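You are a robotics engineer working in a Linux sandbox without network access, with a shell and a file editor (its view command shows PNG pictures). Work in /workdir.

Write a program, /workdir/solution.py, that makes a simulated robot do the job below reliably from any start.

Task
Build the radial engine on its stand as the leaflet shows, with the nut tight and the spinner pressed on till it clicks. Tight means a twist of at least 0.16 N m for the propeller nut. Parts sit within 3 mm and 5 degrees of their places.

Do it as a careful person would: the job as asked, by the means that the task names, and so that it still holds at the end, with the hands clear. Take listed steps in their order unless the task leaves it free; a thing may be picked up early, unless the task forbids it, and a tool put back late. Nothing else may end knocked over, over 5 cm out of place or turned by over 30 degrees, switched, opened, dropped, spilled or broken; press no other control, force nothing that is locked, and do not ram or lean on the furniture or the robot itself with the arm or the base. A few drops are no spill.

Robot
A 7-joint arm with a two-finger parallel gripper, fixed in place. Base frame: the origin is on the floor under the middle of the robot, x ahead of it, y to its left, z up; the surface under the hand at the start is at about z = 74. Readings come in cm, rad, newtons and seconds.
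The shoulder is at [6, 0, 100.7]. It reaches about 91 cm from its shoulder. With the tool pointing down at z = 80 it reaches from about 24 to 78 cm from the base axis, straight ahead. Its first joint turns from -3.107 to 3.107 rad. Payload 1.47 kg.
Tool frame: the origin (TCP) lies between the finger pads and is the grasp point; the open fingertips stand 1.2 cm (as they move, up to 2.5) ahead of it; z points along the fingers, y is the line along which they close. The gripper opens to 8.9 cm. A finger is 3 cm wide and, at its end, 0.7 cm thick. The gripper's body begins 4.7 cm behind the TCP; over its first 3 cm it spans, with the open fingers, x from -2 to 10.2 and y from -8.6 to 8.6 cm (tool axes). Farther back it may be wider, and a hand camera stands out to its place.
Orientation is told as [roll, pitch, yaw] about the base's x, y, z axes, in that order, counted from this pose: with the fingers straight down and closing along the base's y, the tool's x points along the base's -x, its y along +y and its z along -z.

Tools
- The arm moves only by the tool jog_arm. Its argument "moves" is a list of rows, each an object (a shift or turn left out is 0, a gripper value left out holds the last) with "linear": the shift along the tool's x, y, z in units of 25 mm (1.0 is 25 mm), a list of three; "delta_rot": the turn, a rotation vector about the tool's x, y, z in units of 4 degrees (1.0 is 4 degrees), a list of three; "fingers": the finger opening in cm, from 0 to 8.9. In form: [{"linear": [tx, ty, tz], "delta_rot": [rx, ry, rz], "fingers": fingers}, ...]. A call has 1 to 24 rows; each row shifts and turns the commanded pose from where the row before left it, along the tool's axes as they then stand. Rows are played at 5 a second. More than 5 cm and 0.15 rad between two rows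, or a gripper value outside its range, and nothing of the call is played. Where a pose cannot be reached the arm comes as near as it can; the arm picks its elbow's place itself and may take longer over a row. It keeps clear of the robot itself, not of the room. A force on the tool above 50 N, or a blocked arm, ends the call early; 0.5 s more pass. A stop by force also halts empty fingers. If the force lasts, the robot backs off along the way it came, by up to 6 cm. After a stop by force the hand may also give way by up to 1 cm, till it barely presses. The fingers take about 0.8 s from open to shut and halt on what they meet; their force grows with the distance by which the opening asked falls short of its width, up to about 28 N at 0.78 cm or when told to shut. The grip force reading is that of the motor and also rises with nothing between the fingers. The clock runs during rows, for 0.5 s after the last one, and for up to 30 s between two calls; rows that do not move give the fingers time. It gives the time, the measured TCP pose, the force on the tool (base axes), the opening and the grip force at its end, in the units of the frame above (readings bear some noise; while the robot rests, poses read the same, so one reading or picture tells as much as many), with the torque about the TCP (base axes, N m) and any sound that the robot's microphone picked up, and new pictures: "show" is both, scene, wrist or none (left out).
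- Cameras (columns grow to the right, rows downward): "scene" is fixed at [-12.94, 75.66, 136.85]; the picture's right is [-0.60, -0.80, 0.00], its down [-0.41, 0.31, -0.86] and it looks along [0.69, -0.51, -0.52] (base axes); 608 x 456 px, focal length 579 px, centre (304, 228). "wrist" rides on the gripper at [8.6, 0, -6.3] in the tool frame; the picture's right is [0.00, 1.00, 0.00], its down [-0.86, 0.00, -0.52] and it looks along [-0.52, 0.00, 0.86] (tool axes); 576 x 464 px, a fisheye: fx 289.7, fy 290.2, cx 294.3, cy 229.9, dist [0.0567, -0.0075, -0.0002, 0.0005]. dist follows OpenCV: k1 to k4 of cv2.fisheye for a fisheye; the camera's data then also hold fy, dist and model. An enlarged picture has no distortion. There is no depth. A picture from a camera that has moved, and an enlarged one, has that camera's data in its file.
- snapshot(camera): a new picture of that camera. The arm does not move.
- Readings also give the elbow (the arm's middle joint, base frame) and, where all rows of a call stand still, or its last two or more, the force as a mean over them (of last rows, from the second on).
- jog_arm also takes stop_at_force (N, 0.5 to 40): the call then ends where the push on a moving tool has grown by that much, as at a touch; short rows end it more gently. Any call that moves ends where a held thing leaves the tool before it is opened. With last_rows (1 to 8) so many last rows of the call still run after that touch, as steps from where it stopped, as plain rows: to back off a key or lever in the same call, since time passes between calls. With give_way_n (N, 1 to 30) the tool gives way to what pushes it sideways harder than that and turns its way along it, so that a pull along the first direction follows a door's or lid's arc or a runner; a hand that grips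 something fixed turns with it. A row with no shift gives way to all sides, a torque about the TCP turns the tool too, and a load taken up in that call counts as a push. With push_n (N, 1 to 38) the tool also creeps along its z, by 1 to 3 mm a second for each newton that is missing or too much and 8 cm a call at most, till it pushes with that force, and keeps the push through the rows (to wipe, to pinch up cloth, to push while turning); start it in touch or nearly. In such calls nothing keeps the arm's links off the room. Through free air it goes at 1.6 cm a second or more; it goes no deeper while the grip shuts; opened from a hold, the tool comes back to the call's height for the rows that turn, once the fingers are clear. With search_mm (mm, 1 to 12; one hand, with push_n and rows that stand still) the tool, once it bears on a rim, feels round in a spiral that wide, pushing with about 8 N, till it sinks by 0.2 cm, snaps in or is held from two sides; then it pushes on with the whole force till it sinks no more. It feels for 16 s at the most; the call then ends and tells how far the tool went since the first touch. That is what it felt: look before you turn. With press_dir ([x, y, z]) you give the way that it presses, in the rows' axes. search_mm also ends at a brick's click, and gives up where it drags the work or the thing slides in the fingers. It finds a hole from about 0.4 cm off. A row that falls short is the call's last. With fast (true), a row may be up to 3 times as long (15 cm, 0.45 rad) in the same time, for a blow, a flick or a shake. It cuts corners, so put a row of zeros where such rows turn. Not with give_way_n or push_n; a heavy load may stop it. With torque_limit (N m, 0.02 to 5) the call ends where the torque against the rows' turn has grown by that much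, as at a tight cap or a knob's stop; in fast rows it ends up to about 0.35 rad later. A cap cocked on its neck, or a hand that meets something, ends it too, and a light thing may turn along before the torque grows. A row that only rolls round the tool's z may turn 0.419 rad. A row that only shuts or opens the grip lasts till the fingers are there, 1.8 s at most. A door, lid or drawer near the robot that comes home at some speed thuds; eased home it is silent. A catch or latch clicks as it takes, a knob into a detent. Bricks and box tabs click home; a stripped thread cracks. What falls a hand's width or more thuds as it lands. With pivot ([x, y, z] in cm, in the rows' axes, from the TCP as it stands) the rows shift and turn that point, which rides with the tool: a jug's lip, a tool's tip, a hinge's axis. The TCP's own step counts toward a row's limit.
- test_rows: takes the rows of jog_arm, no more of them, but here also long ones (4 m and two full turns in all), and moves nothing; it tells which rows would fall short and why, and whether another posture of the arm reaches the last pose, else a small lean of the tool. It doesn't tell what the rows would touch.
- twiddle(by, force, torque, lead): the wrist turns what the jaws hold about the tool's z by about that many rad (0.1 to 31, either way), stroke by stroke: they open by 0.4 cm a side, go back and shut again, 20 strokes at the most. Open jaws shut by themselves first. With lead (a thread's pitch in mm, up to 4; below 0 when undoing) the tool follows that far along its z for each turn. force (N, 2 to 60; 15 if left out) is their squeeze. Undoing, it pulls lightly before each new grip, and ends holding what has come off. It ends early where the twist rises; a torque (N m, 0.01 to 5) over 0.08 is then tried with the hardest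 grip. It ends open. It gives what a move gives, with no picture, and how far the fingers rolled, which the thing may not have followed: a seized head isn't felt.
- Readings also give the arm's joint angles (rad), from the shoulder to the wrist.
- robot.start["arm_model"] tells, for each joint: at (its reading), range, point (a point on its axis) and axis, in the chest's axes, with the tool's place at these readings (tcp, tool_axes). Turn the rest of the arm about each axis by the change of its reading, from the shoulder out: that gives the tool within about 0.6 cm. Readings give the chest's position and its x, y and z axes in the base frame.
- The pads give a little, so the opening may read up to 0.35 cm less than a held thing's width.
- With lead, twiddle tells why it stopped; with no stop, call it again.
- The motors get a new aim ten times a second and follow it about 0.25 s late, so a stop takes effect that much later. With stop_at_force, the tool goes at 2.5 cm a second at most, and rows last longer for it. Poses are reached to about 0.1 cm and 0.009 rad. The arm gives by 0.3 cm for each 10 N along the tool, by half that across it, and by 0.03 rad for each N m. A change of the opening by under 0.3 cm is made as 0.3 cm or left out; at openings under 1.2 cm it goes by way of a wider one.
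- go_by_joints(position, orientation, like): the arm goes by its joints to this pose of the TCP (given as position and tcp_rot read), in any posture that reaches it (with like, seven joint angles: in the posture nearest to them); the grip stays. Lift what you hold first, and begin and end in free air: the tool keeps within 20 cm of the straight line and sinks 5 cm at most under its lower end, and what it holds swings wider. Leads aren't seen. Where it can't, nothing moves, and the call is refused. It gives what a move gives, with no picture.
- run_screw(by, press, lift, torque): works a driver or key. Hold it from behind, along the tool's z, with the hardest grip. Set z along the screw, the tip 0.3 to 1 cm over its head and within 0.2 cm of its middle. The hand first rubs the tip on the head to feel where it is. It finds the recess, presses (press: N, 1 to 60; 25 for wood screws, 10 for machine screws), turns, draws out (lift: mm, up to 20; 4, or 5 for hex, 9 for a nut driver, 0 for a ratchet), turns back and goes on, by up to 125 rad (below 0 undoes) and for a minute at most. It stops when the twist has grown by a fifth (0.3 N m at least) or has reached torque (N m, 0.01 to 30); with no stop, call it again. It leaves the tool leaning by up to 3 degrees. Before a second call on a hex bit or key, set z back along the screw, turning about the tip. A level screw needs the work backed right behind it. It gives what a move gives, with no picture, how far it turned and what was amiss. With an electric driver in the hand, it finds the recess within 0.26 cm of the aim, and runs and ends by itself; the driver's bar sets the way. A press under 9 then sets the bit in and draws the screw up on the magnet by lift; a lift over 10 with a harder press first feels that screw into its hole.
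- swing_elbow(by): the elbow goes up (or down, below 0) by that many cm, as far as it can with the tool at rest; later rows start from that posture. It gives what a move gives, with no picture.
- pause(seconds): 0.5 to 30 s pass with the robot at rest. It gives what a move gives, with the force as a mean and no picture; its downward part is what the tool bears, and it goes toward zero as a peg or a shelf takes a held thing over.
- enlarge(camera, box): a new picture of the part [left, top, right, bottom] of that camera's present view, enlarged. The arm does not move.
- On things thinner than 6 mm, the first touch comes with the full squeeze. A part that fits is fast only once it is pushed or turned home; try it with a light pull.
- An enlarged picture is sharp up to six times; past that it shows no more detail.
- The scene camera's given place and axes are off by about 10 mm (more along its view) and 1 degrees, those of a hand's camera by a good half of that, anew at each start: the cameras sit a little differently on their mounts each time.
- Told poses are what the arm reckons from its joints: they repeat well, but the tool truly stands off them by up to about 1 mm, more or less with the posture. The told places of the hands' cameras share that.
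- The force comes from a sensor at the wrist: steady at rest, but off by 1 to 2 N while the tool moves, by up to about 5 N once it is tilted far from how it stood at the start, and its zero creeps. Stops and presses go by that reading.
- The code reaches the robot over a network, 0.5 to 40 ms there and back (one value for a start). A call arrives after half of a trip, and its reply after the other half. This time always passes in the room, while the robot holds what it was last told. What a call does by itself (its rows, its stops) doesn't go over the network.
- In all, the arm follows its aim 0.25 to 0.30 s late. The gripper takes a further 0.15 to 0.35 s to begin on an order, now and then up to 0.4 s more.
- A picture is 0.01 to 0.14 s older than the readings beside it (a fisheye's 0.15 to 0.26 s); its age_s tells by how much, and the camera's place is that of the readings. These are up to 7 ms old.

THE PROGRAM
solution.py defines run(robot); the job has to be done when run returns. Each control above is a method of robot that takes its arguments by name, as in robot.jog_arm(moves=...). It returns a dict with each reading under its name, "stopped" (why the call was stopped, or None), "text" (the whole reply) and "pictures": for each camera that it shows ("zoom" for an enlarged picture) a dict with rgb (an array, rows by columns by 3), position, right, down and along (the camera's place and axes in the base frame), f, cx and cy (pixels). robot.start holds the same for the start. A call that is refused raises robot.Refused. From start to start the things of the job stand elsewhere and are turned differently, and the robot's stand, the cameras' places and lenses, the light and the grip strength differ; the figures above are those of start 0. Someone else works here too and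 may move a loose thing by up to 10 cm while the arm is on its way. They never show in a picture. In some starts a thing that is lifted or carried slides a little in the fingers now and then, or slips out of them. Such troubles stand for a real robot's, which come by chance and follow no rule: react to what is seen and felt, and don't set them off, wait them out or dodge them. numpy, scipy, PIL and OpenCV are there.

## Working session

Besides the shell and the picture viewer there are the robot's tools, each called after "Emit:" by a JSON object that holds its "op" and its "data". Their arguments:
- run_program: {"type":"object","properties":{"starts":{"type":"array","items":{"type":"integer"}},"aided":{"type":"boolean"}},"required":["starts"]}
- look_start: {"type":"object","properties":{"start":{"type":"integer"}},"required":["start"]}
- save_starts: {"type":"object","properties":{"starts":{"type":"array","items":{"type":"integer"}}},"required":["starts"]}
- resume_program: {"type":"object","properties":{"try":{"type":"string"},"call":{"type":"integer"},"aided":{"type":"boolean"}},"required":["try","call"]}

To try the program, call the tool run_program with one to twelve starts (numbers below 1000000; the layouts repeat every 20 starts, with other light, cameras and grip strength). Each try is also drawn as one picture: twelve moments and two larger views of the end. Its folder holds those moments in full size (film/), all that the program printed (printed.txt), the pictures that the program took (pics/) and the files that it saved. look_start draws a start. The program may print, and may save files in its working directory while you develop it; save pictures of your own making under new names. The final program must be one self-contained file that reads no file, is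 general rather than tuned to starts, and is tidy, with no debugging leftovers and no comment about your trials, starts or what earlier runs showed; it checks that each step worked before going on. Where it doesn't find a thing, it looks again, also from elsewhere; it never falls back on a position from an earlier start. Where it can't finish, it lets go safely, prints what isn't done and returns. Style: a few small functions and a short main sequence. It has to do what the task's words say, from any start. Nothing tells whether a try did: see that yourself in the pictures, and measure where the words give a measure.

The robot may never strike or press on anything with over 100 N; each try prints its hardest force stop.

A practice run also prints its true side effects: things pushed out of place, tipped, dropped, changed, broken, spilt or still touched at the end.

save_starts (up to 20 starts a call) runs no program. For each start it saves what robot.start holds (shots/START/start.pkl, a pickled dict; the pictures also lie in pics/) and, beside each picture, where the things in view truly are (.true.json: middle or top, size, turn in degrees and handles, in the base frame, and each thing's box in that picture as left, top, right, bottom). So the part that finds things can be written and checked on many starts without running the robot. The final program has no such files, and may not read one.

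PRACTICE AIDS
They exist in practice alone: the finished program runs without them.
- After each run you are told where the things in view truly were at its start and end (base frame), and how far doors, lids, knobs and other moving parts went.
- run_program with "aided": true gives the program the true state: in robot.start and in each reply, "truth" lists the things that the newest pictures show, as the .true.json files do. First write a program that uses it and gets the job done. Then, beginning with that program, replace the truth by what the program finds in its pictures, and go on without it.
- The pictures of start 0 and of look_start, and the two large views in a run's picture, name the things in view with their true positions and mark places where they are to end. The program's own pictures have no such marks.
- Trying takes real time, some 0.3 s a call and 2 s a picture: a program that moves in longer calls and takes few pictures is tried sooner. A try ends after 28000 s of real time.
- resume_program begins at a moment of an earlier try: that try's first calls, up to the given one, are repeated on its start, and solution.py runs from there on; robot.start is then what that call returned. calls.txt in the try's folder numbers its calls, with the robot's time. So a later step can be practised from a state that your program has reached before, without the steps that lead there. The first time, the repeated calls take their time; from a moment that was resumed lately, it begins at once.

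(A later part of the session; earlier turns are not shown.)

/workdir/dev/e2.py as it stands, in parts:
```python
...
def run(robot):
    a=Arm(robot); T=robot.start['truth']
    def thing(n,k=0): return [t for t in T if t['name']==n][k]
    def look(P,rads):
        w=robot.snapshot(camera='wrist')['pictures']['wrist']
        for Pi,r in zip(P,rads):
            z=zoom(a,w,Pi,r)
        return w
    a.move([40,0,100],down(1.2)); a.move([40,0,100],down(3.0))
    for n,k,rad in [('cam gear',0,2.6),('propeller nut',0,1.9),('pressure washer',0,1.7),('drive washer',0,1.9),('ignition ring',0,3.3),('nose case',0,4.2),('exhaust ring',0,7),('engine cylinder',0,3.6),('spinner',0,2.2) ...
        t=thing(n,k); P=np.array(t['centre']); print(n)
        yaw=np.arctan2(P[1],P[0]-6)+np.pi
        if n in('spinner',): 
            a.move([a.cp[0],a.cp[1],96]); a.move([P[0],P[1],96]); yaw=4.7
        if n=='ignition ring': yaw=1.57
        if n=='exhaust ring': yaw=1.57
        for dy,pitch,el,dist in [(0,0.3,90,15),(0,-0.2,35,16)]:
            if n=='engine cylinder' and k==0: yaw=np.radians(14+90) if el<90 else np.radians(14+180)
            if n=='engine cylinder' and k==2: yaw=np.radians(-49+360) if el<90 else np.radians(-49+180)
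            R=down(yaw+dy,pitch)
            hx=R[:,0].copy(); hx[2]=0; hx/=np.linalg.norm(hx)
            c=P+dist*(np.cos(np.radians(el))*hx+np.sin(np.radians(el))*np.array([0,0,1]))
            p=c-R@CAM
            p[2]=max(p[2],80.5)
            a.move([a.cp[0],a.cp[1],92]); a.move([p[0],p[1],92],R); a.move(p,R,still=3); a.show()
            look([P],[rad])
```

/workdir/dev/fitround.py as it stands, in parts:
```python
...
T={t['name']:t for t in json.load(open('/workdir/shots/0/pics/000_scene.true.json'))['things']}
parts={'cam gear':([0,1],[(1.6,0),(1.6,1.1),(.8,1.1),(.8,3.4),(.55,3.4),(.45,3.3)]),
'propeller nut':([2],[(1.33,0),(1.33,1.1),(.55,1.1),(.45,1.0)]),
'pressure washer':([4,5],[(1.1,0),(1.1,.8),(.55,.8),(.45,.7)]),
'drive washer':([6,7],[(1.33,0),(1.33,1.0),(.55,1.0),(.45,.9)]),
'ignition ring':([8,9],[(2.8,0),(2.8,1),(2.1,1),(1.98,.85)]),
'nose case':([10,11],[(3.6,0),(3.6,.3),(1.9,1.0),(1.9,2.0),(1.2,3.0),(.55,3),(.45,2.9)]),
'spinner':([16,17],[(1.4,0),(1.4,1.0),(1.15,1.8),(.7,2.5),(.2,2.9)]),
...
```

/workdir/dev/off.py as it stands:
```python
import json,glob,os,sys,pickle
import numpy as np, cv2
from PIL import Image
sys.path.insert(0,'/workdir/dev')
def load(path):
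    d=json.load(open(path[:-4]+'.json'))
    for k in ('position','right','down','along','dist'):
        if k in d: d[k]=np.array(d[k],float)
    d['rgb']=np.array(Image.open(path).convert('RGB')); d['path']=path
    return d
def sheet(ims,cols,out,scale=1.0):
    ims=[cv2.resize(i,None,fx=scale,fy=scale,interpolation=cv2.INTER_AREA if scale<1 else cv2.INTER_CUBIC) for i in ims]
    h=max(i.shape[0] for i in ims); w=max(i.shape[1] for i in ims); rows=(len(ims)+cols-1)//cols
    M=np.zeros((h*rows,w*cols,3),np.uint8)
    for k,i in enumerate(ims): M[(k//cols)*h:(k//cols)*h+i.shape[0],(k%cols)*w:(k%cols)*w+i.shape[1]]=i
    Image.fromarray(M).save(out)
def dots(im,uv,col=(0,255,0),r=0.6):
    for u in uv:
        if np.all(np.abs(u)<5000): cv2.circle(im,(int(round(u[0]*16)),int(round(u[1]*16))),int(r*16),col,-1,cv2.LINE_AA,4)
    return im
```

View /workdir/v/a.png

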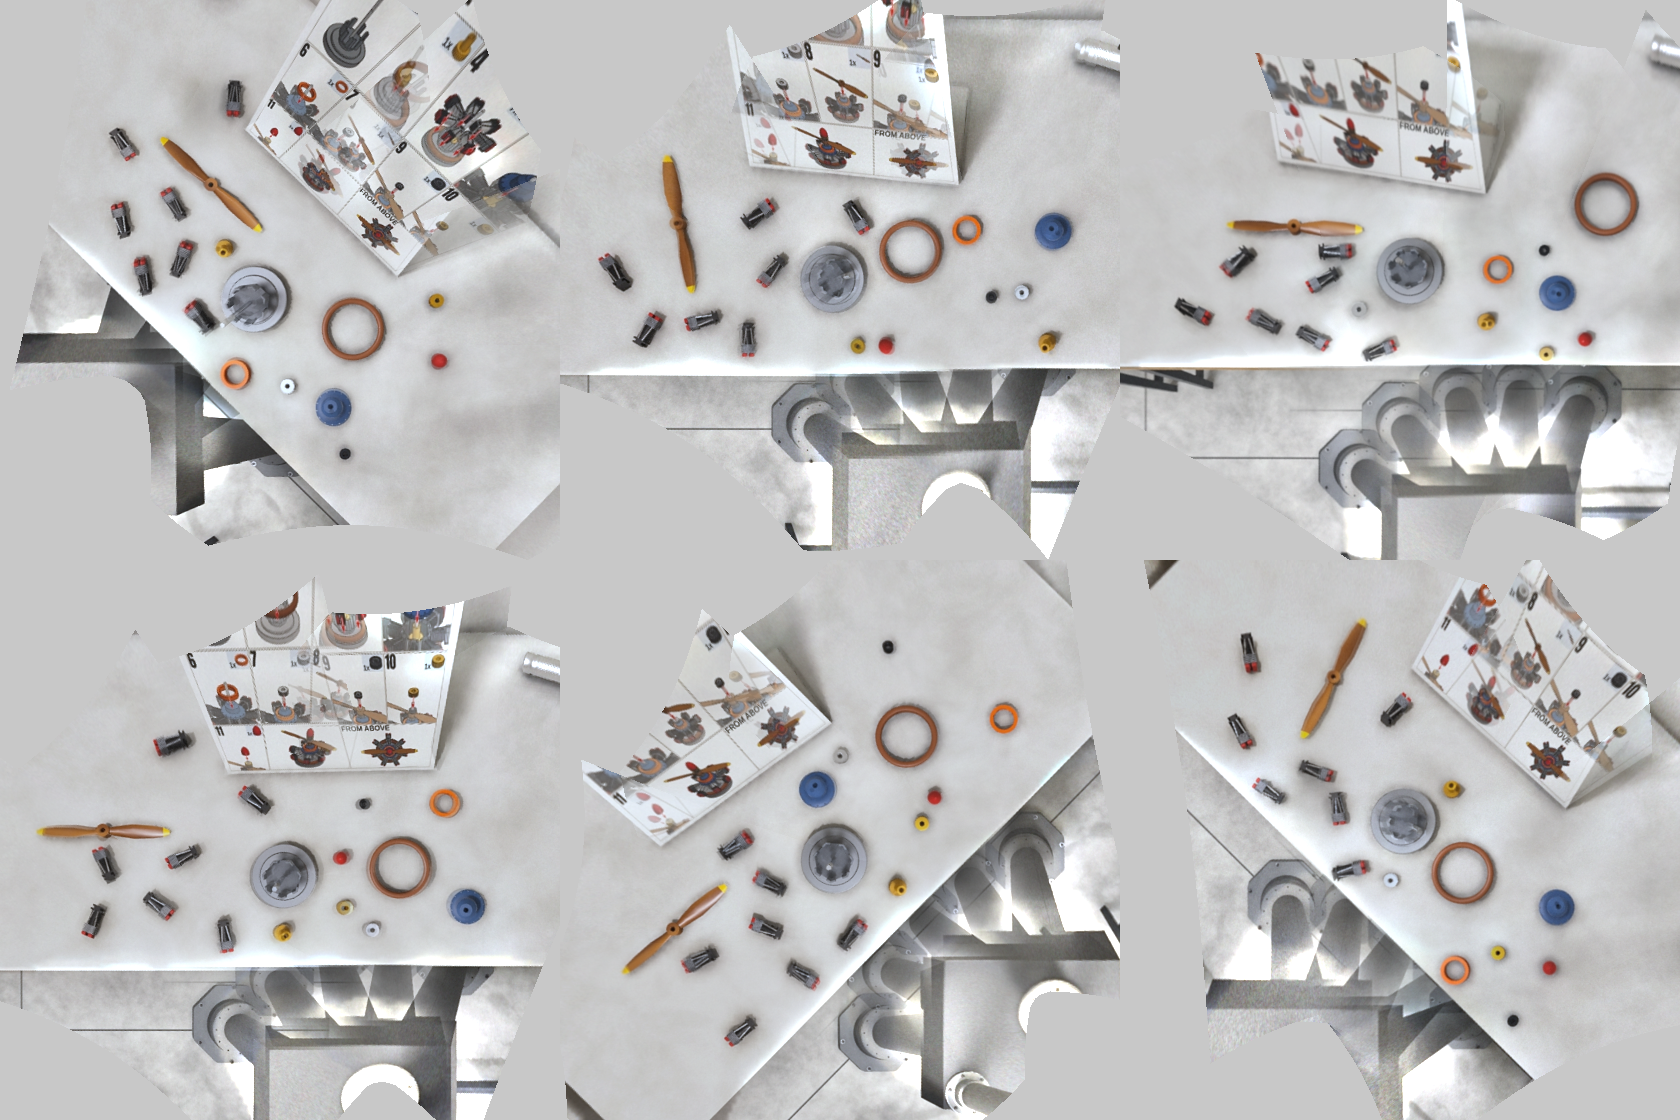

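```bash
mkdir -p /workdir/src; cd /workdir/src; cat > a_base.py <<'EOF'
"""Builds the radial engine on its stand, in the leaflet's order.

Lengths are in cm, angles in rad, poses are 4 x 4 matrices in the base frame.
Things are found by their colour in a map of the table and measured by fitting
the edges of their models to enlarged pictures of the wrist camera.
"""
from dataclasses import dataclass, field
from itertools import combinations, product

import cv2
import numpy as np
from scipy.optimize import least_squares
from scipy.spatial import Delaunay, cKDTree
from scipy.spatial.transform import Rotation

PI = np.pi
TABLE = 74.0
inv, norm = np.linalg.inv, np.linalg.norm


class Trouble(Exception):
    """A step did not work."""


# ---------------------------------------------------------------- poses

def frame(place=(0, 0, 0), turn=(0, 0, 0)):
    pose = np.eye(4)
    pose[:3, :3] = Rotation.from_rotvec(turn).as_matrix()
    pose[:3, 3] = place
    return pose


def shift(x=0.0, y=0.0, z=0.0):
    return frame((x, y, z))


def turn(x=0.0, y=0.0, z=0.0):
    return frame(turn=(x, y, z))


def apply(pose, points):
    return np.asarray(points, float) @ pose[:3, :3].T + pose[:3, 3]


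def unit(v):
    return v / np.maximum(norm(v, axis=-1, keepdims=True), 1e-9)


def wrap(angle, period=2 * PI):
    return (angle + period / 2) % period - period / 2


def heading(v):
    return np.arctan2(v[1], v[0])


def turn_between(a, b):
    """The rotation vector from pose a to pose b, in a's axes."""
    return Rotation.from_matrix(a[:3, :3].T @ b[:3, :3]).as_rotvec()


def tilt_between(a, b):
    return np.arccos(np.clip(a[:3, 2] @ b[:3, 2], -1, 1))


def distance(a, b):
    return norm(a[:3, 3] - b[:3, 3])


def between(a, b, step, angle):
    """Poses on the straight way from a to b, without a."""
    way, rotation = b[:3, 3] - a[:3, 3], turn_between(a, b)
    count = int(max(norm(way) / step, norm(rotation) / angle)) + 1
    return [frame(way * s) @ a @ frame(turn=rotation * s) for s in np.arange(1, count + 1) / count]


DOWN = turn(y=PI)


EOF
cat > b_shapes.py <<'EOF'
# ---------------------------------------------------------------- models

@dataclass
class Block:
    """A box from corner low to corner high, in the axes of pose."""
    low: tuple
    high: tuple
    colour: tuple = (1, 1, 1)
    pose: np.ndarray = field(default_factory=frame)

    def at(self, pose):
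        return Block(self.low, self.high, self.colour, pose @ self.pose)

    def corners(self):
        return apply(self.pose, list(product(*zip(self.low, self.high))))

    def points(self, step):
        axes = [np.linspace(a, b, int((b - a) / step) + 2) for a, b in zip(self.low, self.high)]
        return apply(self.pose, np.stack(np.meshgrid(*axes), -1).reshape(-1, 3))

    def gap(self, points):
        local = apply(inv(self.pose), points)
        return norm(local - np.clip(local, self.low, self.high), axis=1).min()

    def hides(self, points, eye):
        local, eye = apply(inv(self.pose), points), apply(inv(self.pose), eye)
        ends = [(np.add(corner, inset) - local) / (eye - local + 1e-9)
                for corner, inset in ((self.low, 0.02), (self.high, -0.02))]
        return np.maximum(np.minimum(*ends).max(-1), 0) < np.minimum(np.maximum(*ends).min(-1), 1)


class Turned:
    """A body of revolution about z, from its outline (radius, height), counter-clockwise."""
    GRID = 0.01

    def __init__(self, outline, colour):
        self.outline, self.colour = np.array(outline, float), colour
        cells = np.round(self.outline / self.GRID).astype(np.int32) + [0, 3]
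        section = np.zeros(cells.max(0)[::-1] + 5, np.uint8)
        self.section = cv2.erode(cv2.fillPoly(section, [cells], 1), np.ones((5, 5), np.uint8)) > 0
        self.sides = np.roll(self.outline, -1, 0) - self.outline
        self.normals = unit(self.sides[:, ::-1] * [1, -1])

    @staticmethod
    def circle(radius, z, step):
        angle = np.linspace(0, 2 * PI, int(2 * PI * radius / step) + 8, endpoint=False)
        return np.c_[radius * np.cos(angle), radius * np.sin(angle), np.full(len(angle), z)]

    def points(self, step):
        return np.vstack([self.circle(*(corner + side * s), step)
                          for corner, side in zip(self.outline, self.sides)
                          for s in np.arange(0, 1, step / norm(side))])

    def edges(self, eye, step):
        """Creases and silhouettes seen from eye, as (points, directions)."""
        for (r, z), side, normal, before in zip(self.outline, self.sides, self.normals,
                                                np.roll(self.normals, 1, 0)):
            if r == 0:
                continue
            ring = self.circle(r, z, step * max(1, r / 3))
            sight = np.c_[ring[:, :2] @ eye[:2] / r - r, eye[2] - ring[:, 2]]
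            ring = ring[((sight @ normal) * (sight @ before) < 0) | (normal @ before < 0.87)]
            yield ring, np.cross([0, 0, 1], ring) / r
            if abs(side[1]) > 0.35:
                cosine = (r + side[0] / side[1] * (eye[2] - z)) / max(norm(eye[:2]), 1e-6)
                for sign in (1, -1) if abs(cosine) < 1 else ():
                    ends = [(r, 0, z), (r + side[0], 0, z + side[1])]
                    yield line(*apply(turn(z=heading(eye) + sign * np.arccos(cosine)), ends), step)

    def hides(self, points, eye):
        depth = np.r_[0.06, np.arange(0.12, 2 * self.outline.max(), 0.12)]
        ray = (points[:, None] + unit(eye - points)[:, None] * depth[:, None]) / self.GRID
        rows = np.clip(ray[..., 2] + 3.5, 0, self.section.shape[0] - 1).astype(int)
        columns = np.clip(np.hypot(ray[..., 0], ray[..., 1]) + 0.5, 0, self.section.shape[1] - 1).astype(int)
        return self.section[rows, columns].any(1)


def line(a, b, step):
    way = np.subtract(b, a)
    count = max(1, int(norm(way) / step))
    return a + way * ((np.arange(count) + 0.5) / count)[:, None], np.tile(unit(way), (count, 1))


def chain(*points):
    return list(zip(points, points[1:]))


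def mirrored(lines):
    return np.vstack([lines, np.multiply(lines, [1, -1, 1])])


class Shape:
    """Solids, and the straight edges that show on them. z = 0 is the underside."""

    def __init__(self, solids, lines=(), step=0.15):
        self.solids, self.step = solids, step
        self.lines = [line(a, b, step) for a, b in lines]
        skins = [solid.points(0.12) for solid in solids]
        self.skin = np.vstack(skins)
        self.colours = np.vstack([np.tile(s.colour, (len(p), 1)) for s, p in zip(solids, skins)])
        self.cloud = self.skin[np.unique(np.round(self.skin / 0.5), axis=0, return_index=True)[1]]
        self.box = Block(self.skin.min(0), self.skin.max(0))
        self.middle = (self.box.low + self.box.high) / 2

    def edges(self, pose, eye, screens=()):
        """Points and directions, in the shape's axes, of the edges that eye sees."""
        local = apply(inv(pose), eye)
        found = self.lines + [e for s in self.solids if isinstance(s, Turned) for e in s.edges(local, self.step)]
        points, directions = (np.vstack(part) for part in zip(*found))
        for solid in self.solids:
            seen = ~solid.hides(points, local)
            points, directions = points[seen], directions[seen]
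        for screen in screens:
            seen = ~screen.hides(apply(pose, points), eye)
            points, directions = points[seen], directions[seen]
        return points, directions


# Colours are relative to the table top.
BLACK, GREY, STEEL, SILVER = (0.22, 0.22, 0.23), (0.52, 0.54, 0.58), (0.62, 0.63, 0.67), (0.85, 0.85, 0.85)
RED, ORANGE, BRASS, YELLOW = (0.85, 0.22, 0.22), (1.08, 0.54, 0.22), (0.82, 0.62, 0.2), (1.05, 0.92, 0.3)
COPPER, WOOD, BLUE = (0.68, 0.4, 0.27), (0.8, 0.5, 0.27), (0.32, 0.46, 0.7)

SLOT_ANGLE, SLOT_RADIUS = 2 * PI / 7, 5.77
FLOOR, POST_TOP, SHAFT_TOP = 3.6, 6.0, 14.3


def bored(outline, colour):
    """The solids of a part that slides on the shaft; its bore looks dark from above."""
    top = outline[-1][1]
    return [Turned([(0.44, 0), *outline, (0.54, top), (0.44, top - 0.1)], colour),
            Block((-0.35, -0.35, 0), (0.35, 0.35, 0.01), BLACK)]


def stand_shape():
    outer, inner, slot, slope = 3.3, 2.92, 0.63, np.tan(PI / 7)
    rim = POST_TOP - 0.1
    solids = [Turned([(0, 0), (6.4, 0), (6.4, 1.6), (4.9, 1.6), (4.9, 1.8), (4.7, 2.0), (0, 2.0)], STEEL),
              Turned([(0, FLOOR), (0.4, FLOOR), (0.4, SHAFT_TOP - 0.2), (0.3, SHAFT_TOP), (0, SHAFT_TOP)], STEEL)]
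    blocks = [Block((0, -outer * slope, 3.3), (outer, outer * slope, FLOOR), GREY),
              Block((inner, slot, 3.3), (outer, outer * slope, rim), GREY),
              Block((inner, -outer * slope, 3.3), (outer, -slot, rim), GREY)]
    side = mirrored(
        chain((outer, 0, 3.3), (outer, outer * slope, 3.3))
        + chain((outer, 0, FLOOR), (outer, slot, FLOOR), (outer, slot, rim), (outer, outer * slope, rim))
        + chain((inner, inner * slope, FLOOR), (inner, slot, FLOOR), (inner, slot, rim), (inner, inner * slope, rim))
        + chain((3.22, 3.22 * slope, POST_TOP), (3.22, 0.72, POST_TOP), (3.0, 0.72, POST_TOP),
                (3.0, 3.0 * slope, POST_TOP)))
    turns = [turn(z=k * SLOT_ANGLE) for k in range(7)]
    return Shape(solids + [block.at(t) for t in turns for block in blocks],
                 np.vstack([apply(t, side) for t in turns]), step=0.3)


def cylinder_shape():
    """Lies along x, from the T-shaped foot to the red rocker covers."""
    solids = [Block((-3.2, -1, 0), (-2.9, 1, 2.4), BLACK), Block((-2.9, -0.6, 0), (-2.44, 0.6, 2.4), BLACK),
              Block((-2.44, -1.2, 0), (-2.14, 1.2, 2.4), BLACK), Block((-2.14, -1.1, 0.7), (0.92, 1.1, 1.7), BLACK),
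              Block((-2.14, -0.7, 0.2), (0.92, 0.7, 2.15), BLACK), Block((0.92, -1.25, 0), (2.53, 1.25, 2.4), GREY),
              Block((2.53, 0.2, 0.25), (3.2, 1.12, 2.15), RED), Block((2.53, -1.12, 0.25), (3.2, -0.2, 2.15), RED)]
    foot = [(-3.2, 0), (-3.2, 1), (-2.9, 1), (-2.9, 0.6), (-2.44, 0.6), (-2.44, 1.2), (-2.14, 1.2), (-2.14, 0)]
    head = [(0.92, 0), (0.92, 1.25), (2.53, 1.25), (2.53, 0)]
    lines = [((-2.1, 0.41 + side, 2.3), (0.9, 0.8 + side, 2.3)) for side in (0.105, -0.105)]
    for plan in (foot, head):
        lines += [edge for z in (0, 2.4) for edge in chain(*[(x, y, z) for x, y in plan])]
        lines += [((x, y, 0.2), (x, y, 2.4)) for x, y in plan if y > 0.9]
    lines += [edge for z in (0.3, 2.1)
              for edge in chain((2.6, 0.2, z), (3.15, 0.2, z), (3.15, 1.12, z), (2.6, 1.12, z))]
    lines += [((3.15, y, 0.4), (3.15, y, 2.0)) for y in (0.2, 1.12)]
    return Shape(solids, mirrored(lines))


def propeller_shape():
    plan = [(1.3, 0.7), (3.5, 0.95), (5.5, 1.25), (7.5, 1.35), (9.5, 1.2), (12, 0.8), (13.5, 0.4)]
    blade = [Block((x0, -(y0 + y1) / 2, 0.55), (x1, (y0 + y1) / 2, 0.75), YELLOW if x0 == 12 else WOOD)
             for (x0, y0), (x1, y1) in chain(*plan)]
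    lines = mirrored(chain(*[(x, y, 0.8) for x, y in plan[3:]]))
    return Shape(bored([(1.3, 0), (1.3, 1.3)], WOOD) + blade + [block.at(turn(z=PI)) for block in blade],
                 np.vstack([lines, apply(turn(z=PI), lines)]))


@dataclass(eq=False)
class Kind:
    """A kind of part: where it sits over the table, and how it is gripped."""
    name: str
    shape: Shape
    seat: float
    width: float
    tips: float
    grips: list = field(default_factory=lambda: [turn(z=k * PI / 12) for k in range(24)])
    period: float = 0.0


STAND = stand_shape()
LEAFLET = Block((-0.3, -21, 0), (0, 21, 29.7))
LEAFLET_LEAN = 0.5
TUBE = [(5.5 + 0.7 * np.cos(a), 0.7 + 0.7 * np.sin(a)) for a in np.arange(24) * PI / 12]

EXHAUST = Kind("exhaust ring", Shape([Turned(TUBE, COPPER)]), 1.6, 1.4, 0.15,
               [turn(z=k * PI / 12) @ shift(y=5.5) @ turn(z=side) for k in range(24) for side in (0, PI)])
GEAR = Kind("cam gear", Shape(bored([(1.65, 0), (1.65, 1.15), (0.85, 1.15), (0.85, 3.4)], BRASS)), FLOOR, 1.7, 2.0)
CYLINDER = Kind("cylinder", cylinder_shape(), FLOOR, 2.5, 0.4, [shift(x=1.3)], 2 * PI)
NOSE = Kind("nose case", Shape(bored([(3.6, 0), (3.6, 0.45), (2, 0.8), (2, 2.1), (1.25, 3)], BLUE)),
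            POST_TOP, 4.0, 1.1)
IGNITION = Kind("ignition ring", Shape([Turned([(2.05, 0), (2.8, 0), (2.8, 1), (2.2, 1), (2.05, 0.85)], ORANGE)]),
                6.8, 5.6, 0.2)
DRIVE = Kind("drive washer", Shape(bored([(1.34, 0), (1.34, 1)], SILVER)), 9.0, 2.7, 0.2)
PROPELLER = Kind("propeller", propeller_shape(), 10.0, 2.6, 0.2, [turn(), turn(z=PI)], PI)
PRESSURE = Kind("pressure washer", Shape(bored([(1.1, 0), (1.1, 0.8)], BLACK)), 11.3, 2.2, 0.2)
NUT = Kind("propeller nut", Shape(bored([(1.34, 0), (1.34, 1.1)], BRASS)), 12.1, 2.7, 0.25)
SPINNER = Kind("spinner", Shape([Turned([(0, 0), (1.4, 0), (1.4, 1), (1.17, 1.77), (0.72, 2.47), (0.2, 2.9),
                                         (0, 2.9)], RED)]), 13.2, 2.8, 0.25)
ORDER = [EXHAUST, GEAR] + [CYLINDER] * 7 + [NOSE, IGNITION, DRIVE, PROPELLER, PRESSURE, NUT, SPINNER]


EOF
cat > c_vision.py <<'EOF'
# ---------------------------------------------------------------- pictures

class View:
    """A picture and its camera. mount corrects the told place of the camera."""

    def __init__(self, picture, mount=np.eye(4)):
        self.picture, self.rgb = picture, picture["rgb"]
        axes = Rotation.from_matrix(np.transpose([picture[k] for k in ("right", "down", "along")]))
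        self.told = frame(picture["position"], axes.as_rotvec())
        self.pose = self.told @ mount
        self.focal = np.array([picture["f"], picture.get("fy", picture["f"])])
        self.centre = np.array([picture["cx"], picture["cy"]]) - 0.5
        self.fisheye = picture.get("model") == "fisheye"
        self.log = cv2.GaussianBlur(np.log(self.rgb.astype(np.float32) + 25), (0, 0), 0.8)

    @property
    def eye(self):
        return self.pose[:3, 3]

    def project(self, points, pose=None):
        local = apply(inv(self.pose if pose is None else pose), points)
        if not self.fisheye:
            return local[..., :2] / np.maximum(local[..., 2:], 1e-3) * self.focal + self.centre
        angle = np.arctan2(norm(local[..., :2], axis=-1, keepdims=True), local[..., 2:])
        bent = angle * np.polyval([*self.picture["dist"][::-1], 1], angle ** 2)
        return unit(local[..., :2]) * bent * self.focal + self.centre

    def rays(self, pixels):
        flat = (np.asarray(pixels, float) - self.centre) / self.focal
        if self.fisheye:
            flat = cv2.fisheye.undistortPoints(flat[None], np.eye(3), np.asarray(self.picture["dist"]))[0]
        return unit(np.c_[flat, np.ones(len(flat))]) @ self.pose[:3, :3].T

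    def shows(self, pixels, border=3):
        height, width = self.rgb.shape[:2]
        return ((pixels > border) & (pixels < [width - border, height - border])).all(-1)

    def scale(self, point):
        """Pixels per cm at point."""
        return self.focal[0] / apply(inv(self.pose), point)[2]

    def outline(self, points, directions):
        """Pixels and unit normals of edge points."""
        pixels = self.project(points)
        return pixels, unit(self.project(points + 0.01 * directions) - pixels)[:, ::-1] * [-1, 1]

    def nearest_edges(self, pixels, normals, reach):
        """How far along each normal the picture has an edge, and how clear it is (0 to 1)."""
        steps = np.arange(-int(2 * reach) - 3, int(2 * reach) + 4)
        sideways = normals[:, None, ::-1] * [1, -1] * np.array([-2, 0, 2])[:, None]
        grid = pixels[:, None, None] + normals[:, None, None] * steps[:, None, None] + sideways[:, None]
        profile = sample(self.log, grid.reshape(len(pixels), -1, 2)).reshape(len(pixels), -1, 3, 3).mean(2)
        slope = norm(profile[:, 2:] - profile[:, :-2], axis=2)
        left, middle, right, steps = slope[:, :-2], slope[:, 1:-1], slope[:, 2:], steps[2:-2]
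        peak = (middle >= left) & (middle > right)
        best = (peak * middle / (middle + 0.12) * np.exp(-0.5 * (steps / reach) ** 2)).argmax(1)
        left, middle, right, peak = (a[np.arange(len(best)), best] for a in (left, middle, right, peak))
        fraction = np.clip(0.5 * (left - right) / np.minimum(left - 2 * middle + right, -1e-6), -0.5, 0.5)
        return steps[best] + fraction, peak * middle ** 2 / (middle ** 2 + 0.06 ** 2)


def sample(image, pixels):
    pixels = pixels.astype(np.float32)
    return cv2.remap(image, pixels[..., 0], pixels[..., 1], cv2.INTER_LINEAR, borderMode=cv2.BORDER_REPLICATE)


def moved(pose, change, axes, centre):
    """pose, shifted and turned about centre (in its own axes) by six numbers in the given axes."""
    pivot = frame(apply(pose, centre))
    return pivot @ frame(axes @ change[:3], axes @ change[3:]) @ inv(pivot) @ pose


def refine(view, shape, guess, spread, axes=np.eye(3), screens=(), reach=0.2):
    """Fits a shape's edges to a picture, starting within about reach of the truth.

    spread says how far the pose may differ from the guess, along and about the axes.
    Returns the pose and the share of the edges that were found (0 to 1).
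    """
    change, quality = np.zeros(6), 0.0
    scale = view.scale(apply(guess, shape.middle))
    finest = max(1.2, 0.02 * scale)

    def pose(change):
        return moved(guess, change, axes, shape.middle)

    for count, width in enumerate(np.r_[np.geomspace(max(reach * scale, finest), finest, 9), finest, finest]):
        if count % 4 == 0:
            points, directions = shape.edges(pose(change), view.eye, screens)
            inside = view.shows(view.project(apply(pose(change), points)))
            points, directions = points[inside], directions[inside]
            if len(points) < 20:
                return guess, 0.0
        pixels, normals = view.outline(apply(pose(change), points), directions @ pose(change)[:3, :3].T)
        offsets, clear = view.nearest_edges(pixels, normals, width)
        slopes = np.array([((view.project(apply(pose(change + d), points)) - pixels) * normals).sum(1) / 1e-4
                           for d in np.eye(6) * 1e-4])
        weights = clear / (1 + (1.5 * offsets / width) ** 2) / width ** 2
        prior = 1 / np.square(np.maximum(spread, 1e-5))
        change += np.linalg.solve(slopes * weights @ slopes.T + np.diag(prior),
                                  slopes * weights @ offsets - prior * change)
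        quality = np.mean(clear * np.exp(-0.5 * (offsets / max(1.2, 0.03 * scale)) ** 2))
    return pose(change), quality


def slide(view, shape, guesses, radius, plane=(0, 0, 1), screens=(), keep=3):
    """Slides each guess over the picture by up to radius; returns the best fits, moved within plane."""
    shrink = min(1.0, 14 / view.scale(guesses[0][:3, 3]))
    small = cv2.resize(view.log, None, fx=shrink, fy=shrink, interpolation=cv2.INTER_AREA)
    dx, dy = (cv2.Sobel(small, cv2.CV_32F, *order) / 4 for order in ((1, 0), (0, 1)))
    strength = np.sqrt((dx ** 2 + dy ** 2).sum(2))
    span = int(radius * shrink * view.scale(guesses[0][:3, 3])) + 1
    maps = []
    for angle in np.arange(8) * PI / 8:
        along = norm(dx * np.cos(angle) + dy * np.sin(angle), axis=2)
        response = ((along / (strength + 1e-6)) ** 4 - 0.25) * strength / (strength + 0.12)
        maps.append(np.pad(cv2.GaussianBlur(response, (0, 0), 0.7), span))
    windows = np.lib.stride_tricks.sliding_window_view(np.array(maps), (2 * span + 1,) * 2, axis=(1, 2))
    fits = []
    for guess in guesses:
        points, directions = shape.edges(guess, view.eye, screens)
        pixels, normals = view.outline(apply(guess, points), directions @ guess[:3, :3].T)
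        inside = view.shows(pixels, 1 / shrink + 1)
        if inside.sum() < 20:
            continue
        column, row = ((pixels[inside] + 0.5) * shrink).astype(int).T
        score = windows[np.round(heading(normals[inside].T) * 8 / PI).astype(int) % 8, row, column].mean(0)
        step = (np.array(np.unravel_index(score.argmax(), score.shape))[::-1] - span) / shrink
        middle = apply(guess, shape.middle)
        ray = view.rays([view.project(middle) + step])[0]
        place = view.eye + ray * ((middle - view.eye) @ plane) / (ray @ plane)
        fits.append((score.max(), frame(place - middle) @ guess))
    return [pose for _, pose in sorted(fits, key=lambda fit: -fit[0])[:keep]]


def best_fit(view, shape, guesses, radius, spread, axes=np.eye(3), screens=()):
    """The best pose near any of the guesses, and its quality. Guesses slide square to the axes' z."""
    starts = slide(view, shape, guesses, radius, axes[:, 2], screens)
    fits = [refine(view, shape, start, spread, axes, screens, reach=0.12) for start in starts]
    return max(fits, key=lambda fit: fit[1], default=(guesses[0], 0.0))


def calibrate(views, stands):
    """The camera's true seat on the hand and the stand's pose that agree with the stand in all views."""
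    marks = np.vstack([Turned.circle(3.3, POST_TOP, 3), Turned.circle(5.5, 1.8, 6), [[0, 0, SHAFT_TOP]] * 8])
    seen = [view.project(apply(stand, marks)) for view, stand in zip(views, stands)]

    def stand(x):
        return frame((x[0], x[1], TABLE + x[2]), (0, 0, x[3]))

    def errors(x):
        mount = frame(x[4:7], x[7:])
        misses = [view.project(apply(stand(x), marks), view.told @ mount) - pixels
                  for view, pixels in zip(views, seen)]
        return np.r_[np.ravel(misses) / 3, x[2] / 0.2, x[4:7] / 0.5, x[7:] / 0.01]

    fit = least_squares(errors, np.r_[stands[0][:2, 3], 0, heading(stands[0][:, 0]), np.zeros(6)], loss="soft_l1")
    return frame(fit.x[4:7], fit.x[7:]), stand(fit.x), 3 * np.sqrt(np.mean(fit.fun[:-7] ** 2))


# ---------------------------------------------------------------- the map of the table

def tones(ratio):
    """Lightness and two hues from colours relative to the table top."""
    mix = np.array([[0.33, 0.34, 0.33], [1.0, -1.0, 0.0], [0.5, 0.5, -1.0]])
    return ((ratio - 1) @ mix.T).astype(np.float32)


class TableMap:
    """The table from above, pieced together from views, without what the screens hide."""
    CELL = 0.2

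    def __init__(self, views, centre, half, screens=()):
        steps = np.arange(-half, half, self.CELL)
        self.places = np.stack(np.meshgrid(steps + centre[0], steps + centre[1], TABLE + 1, indexing="ij"), -1)[:, :, 0]
        total, weights = 0, 1e-30
        for view in views:
            pixels = view.project(self.places)
            image = sample(view.rgb, pixels)
            coarse = cv2.resize(image, None, fx=0.25, fy=0.25, interpolation=cv2.INTER_AREA)
            ground = cv2.resize(cv2.medianBlur(coarse, 29), image.shape[:2])
            usable = view.shows(pixels)
            if view.fisheye:
                usable &= (pixels[..., 1] < view.centre[1] + 40) & (norm(pixels - view.centre, axis=-1) < 300)
            for screen in screens:
                usable &= ~screen.hides(self.places, view.eye)
            slant = norm(self.places[..., :2] - view.eye[:2], axis=-1) / (view.eye[2] - TABLE)
            weight = (usable * np.exp(-6 * slant ** 2))[..., None]
            total, weights = total + weight * tones((image + 8.0) / (ground + 8.0)), weights + weight
        self.tones = (total / weights).astype(np.float32)

    def likeness(self, shape, pose):
        """For each cell, how much it looks like the shape lying there in that pose (up to 1)."""
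        points = apply(pose, shape.skin)
        order = np.argsort(points[:, 2])
        cells = np.round(points[order, :2] / self.CELL).astype(int)
        half = np.abs(cells).max() + 6
        template, window = np.zeros((2 * half + 1,) * 2 + (3,), np.float32), np.zeros((2 * half + 1,) * 2, np.float32)
        template[tuple((cells + half).T)], window[tuple((cells + half).T)] = tones(shape.colours[order]), 1
        template = cv2.GaussianBlur(template, (0, 0), 0.8)
        window = cv2.dilate(window, cv2.getStructuringElement(cv2.MORPH_ELLIPSE, (11, 11)))
        common = sum(cv2.filter2D(self.tones[..., k], -1, template[..., k]) for k in range(3))
        return 2 * common / (cv2.filter2D((self.tones ** 2).sum(2), -1, window) + (template ** 2).sum())

    def find(self, shape, period, count, height=TABLE):
        """The likeliest (likeness, pose) of a shape that looks the same after each period of turn."""
        yaws = np.arange(0, period, 0.7 / shape.box.high[0]) if period else [0.0]
        scores = np.array([self.likeness(shape, turn(z=yaw)) for yaw in yaws])
        best, found = scores.max(0), []
        for _ in range(count):
            cell = np.unravel_index(best.argmax(), best.shape)
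            place = self.places[cell]
            found.append((best[cell], shift(place[0], place[1], height) @ turn(z=yaws[scores[:, *cell].argmax()])))
            best[norm(self.places - place, axis=-1) < max(2.0, 0.9 * shape.box.high[0] + 0.5)] = -1
        return found


def raised_points(views):
    """Points well above the table, from features that two views share."""
    sift, matcher, found = cv2.SIFT_create(), cv2.BFMatcher(), [np.zeros((0, 3))]
    features = []
    for view in views:
        grey = cv2.resize(cv2.cvtColor(view.rgb, cv2.COLOR_RGB2GRAY), None, fx=2, fy=2, interpolation=cv2.INTER_CUBIC)
        keys, codes = sift.detectAndCompute(cv2.normalize(grey, None, 0, 255, cv2.NORM_MINMAX), None)
        if len(keys) > 10:
            features.append((view.eye, view.rays([np.divide(key.pt, 2) - 0.25 for key in keys]), codes))
    for (eye, rays, codes), (eye2, rays2, codes2) in combinations(features, 2):
        pairs = [(a.queryIdx, a.trainIdx) for a, b in matcher.knnMatch(codes, codes2, k=2)
                 if a.distance < 0.75 * b.distance]
        if not pairs:
            continue
        one, two = rays[[a for a, _ in pairs]], rays2[[b for _, b in pairs]]
        cross = np.cross(one, two)
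        depth = (np.cross(eye2 - eye, two) * cross).sum(1) / np.maximum((cross ** 2).sum(1), 1e-9)
        points = eye + one * depth[:, None]
        good = (np.abs(unit(cross) @ (eye2 - eye)) < 0.5) & (norm(cross, axis=1) > 0.12) & (depth > 15)
        found.append(points[good & (points[:, 2] > TABLE + 2) & (points[:, 2] < TABLE + 32)])
    return np.vstack(found)


def find_leaflet(views):
    """The leaflet as a block that leans away from the views, or None."""
    points = raised_points(views) - [0, 0, TABLE]
    outward = heading(np.mean([view.eye for view in views], 0))
    best, pose = [], None
    for yaw in outward + np.arange(-1.4, 1.4, 0.01):
        board = turn(z=yaw) @ turn(y=LEAFLET_LEAN)
        local = apply(inv(board), points)
        near = np.abs(local[:, :1] - local[:, 0]) < 0.5
        if near.any() and near.sum(1).max() > len(best):
            best, pose = local[near[near.sum(1).argmax()]], board
    if len(best) < 30:
        return None
    best = best[np.abs(best[:, 1] - np.median(best[:, 1])) < 30]
    depth, ends = np.median(best[:, 0]), np.sort(best[:, 1])[[2, -3]]
    slack = max(0.0, 40 - np.ptp(ends)) / 2
    pose = shift(z=TABLE) @ pose @ shift(depth, ends.mean(), depth * np.tan(LEAFLET_LEAN))
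    return Block(np.subtract(LEAFLET.low, (0, slack, 0)), np.add(LEAFLET.high, (0, slack, 0)), pose=pose)


EOF
cd /workdir/dev; cat > build.sh <<'EOF'
#!/bin/bash
# build.sh [extra files]: joins the sources into solution.py
cd /workdir; cat src/[a-z]_*.py "$@" > solution.py; cat src/[a-z]_*.py > dev/sol.py
EOF
chmod +x build.sh; ./build.sh; cat > t4.py <<'EOF'
from off import *
import time
t=time.time()
from sol import *
print('import',time.time()-t)
np.set_printoptions(suppress=True,linewidth=200,precision=2)
NAMES={'cylinder':'engine cylinder','propeller':'two-blade propeller'}
for s in range(20,30):
    d=f'/workdir/runs/007_start{s}/'; V=[View(load(p)) for p in sorted(glob.glob(d+'pics/*wrist.png'))[1:]]
    T=pickle.load(open(d+'truth.pkl','rb')); t=time.time()
    P=raised_points(V); L=find_leaflet(V)
    loc=apply(inv(L.pose),P); k=(abs(loc[:,0])<1.5)&(abs(loc[:,1])<23); A=np.c_[loc[k,1:],np.ones(k.sum())]
    c=least_squares(lambda c:A@c-loc[k,0],np.zeros(3),loss='cauchy',f_scale=.3).x
    print(s,len(P),k.sum(),'plane',c,'half',L.high[1].round(1),'z',loc[k,2].min().round(1),loc[k,2].max().round(1),L.pose[:3,3],np.degrees(heading(L.pose[:,0])).round(1),round(time.time()-t,1))
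EOF
python3 t4.py
```

```text
import 0.38562488555908203
20 210 192 plane [ 0.01  0.03 -0.45] half 26.1 z 1.8 20.6 [71.65 21.95 74.  ] 2.3 1.7
21 404 376 plane [ 0.    0.03 -0.38] half 21.1 z 1.9 26.5 [ 49.33 -43.36  74.  ] -43.6 2.4
22 363 346 plane [ 0.   -0.02  0.19] half 22.5 z 2.6 24.8 [71.49 22.57 74.  ] -4.6 2.0
23 332 311 plane [-0.01 -0.    0.06] half 22.9 z 2.3 20.0 [35.63 67.47 74.  ] 49.2 1.9
24 132 122 plane [-0.01  0.01 -0.16] half 23.1 z 2.1 18.8 [80.64 23.92 74.  ] -9.8 1.6
25 230 217 plane [ 0.    0.03 -0.38] half 23.2 z 2.1 22.0 [74.31 12.79 74.  ] 1.2 2.0
26 163 143 plane [ 0.01  0.02 -0.18] half 23.2 z 2.2 21.6 [77.69 12.85 74.  ] 0.3 2.0
27 388 381 plane [-0.    0.04 -0.43] half 21.2 z 2.2 19.2 [52.3  61.95 74.  ] 35.2 1.8
28 343 328 plane [-0.01  0.02 -0.31] half 21.4 z 2.3 20.4 [ 71.7 -36.1  74. ] -42.0 1.8
29 164 161 plane [-0.01  0.   -0.02] half 23.1 z 2.2 17.8 [47.66 63.64 74.  ] 49.1 1.6
```

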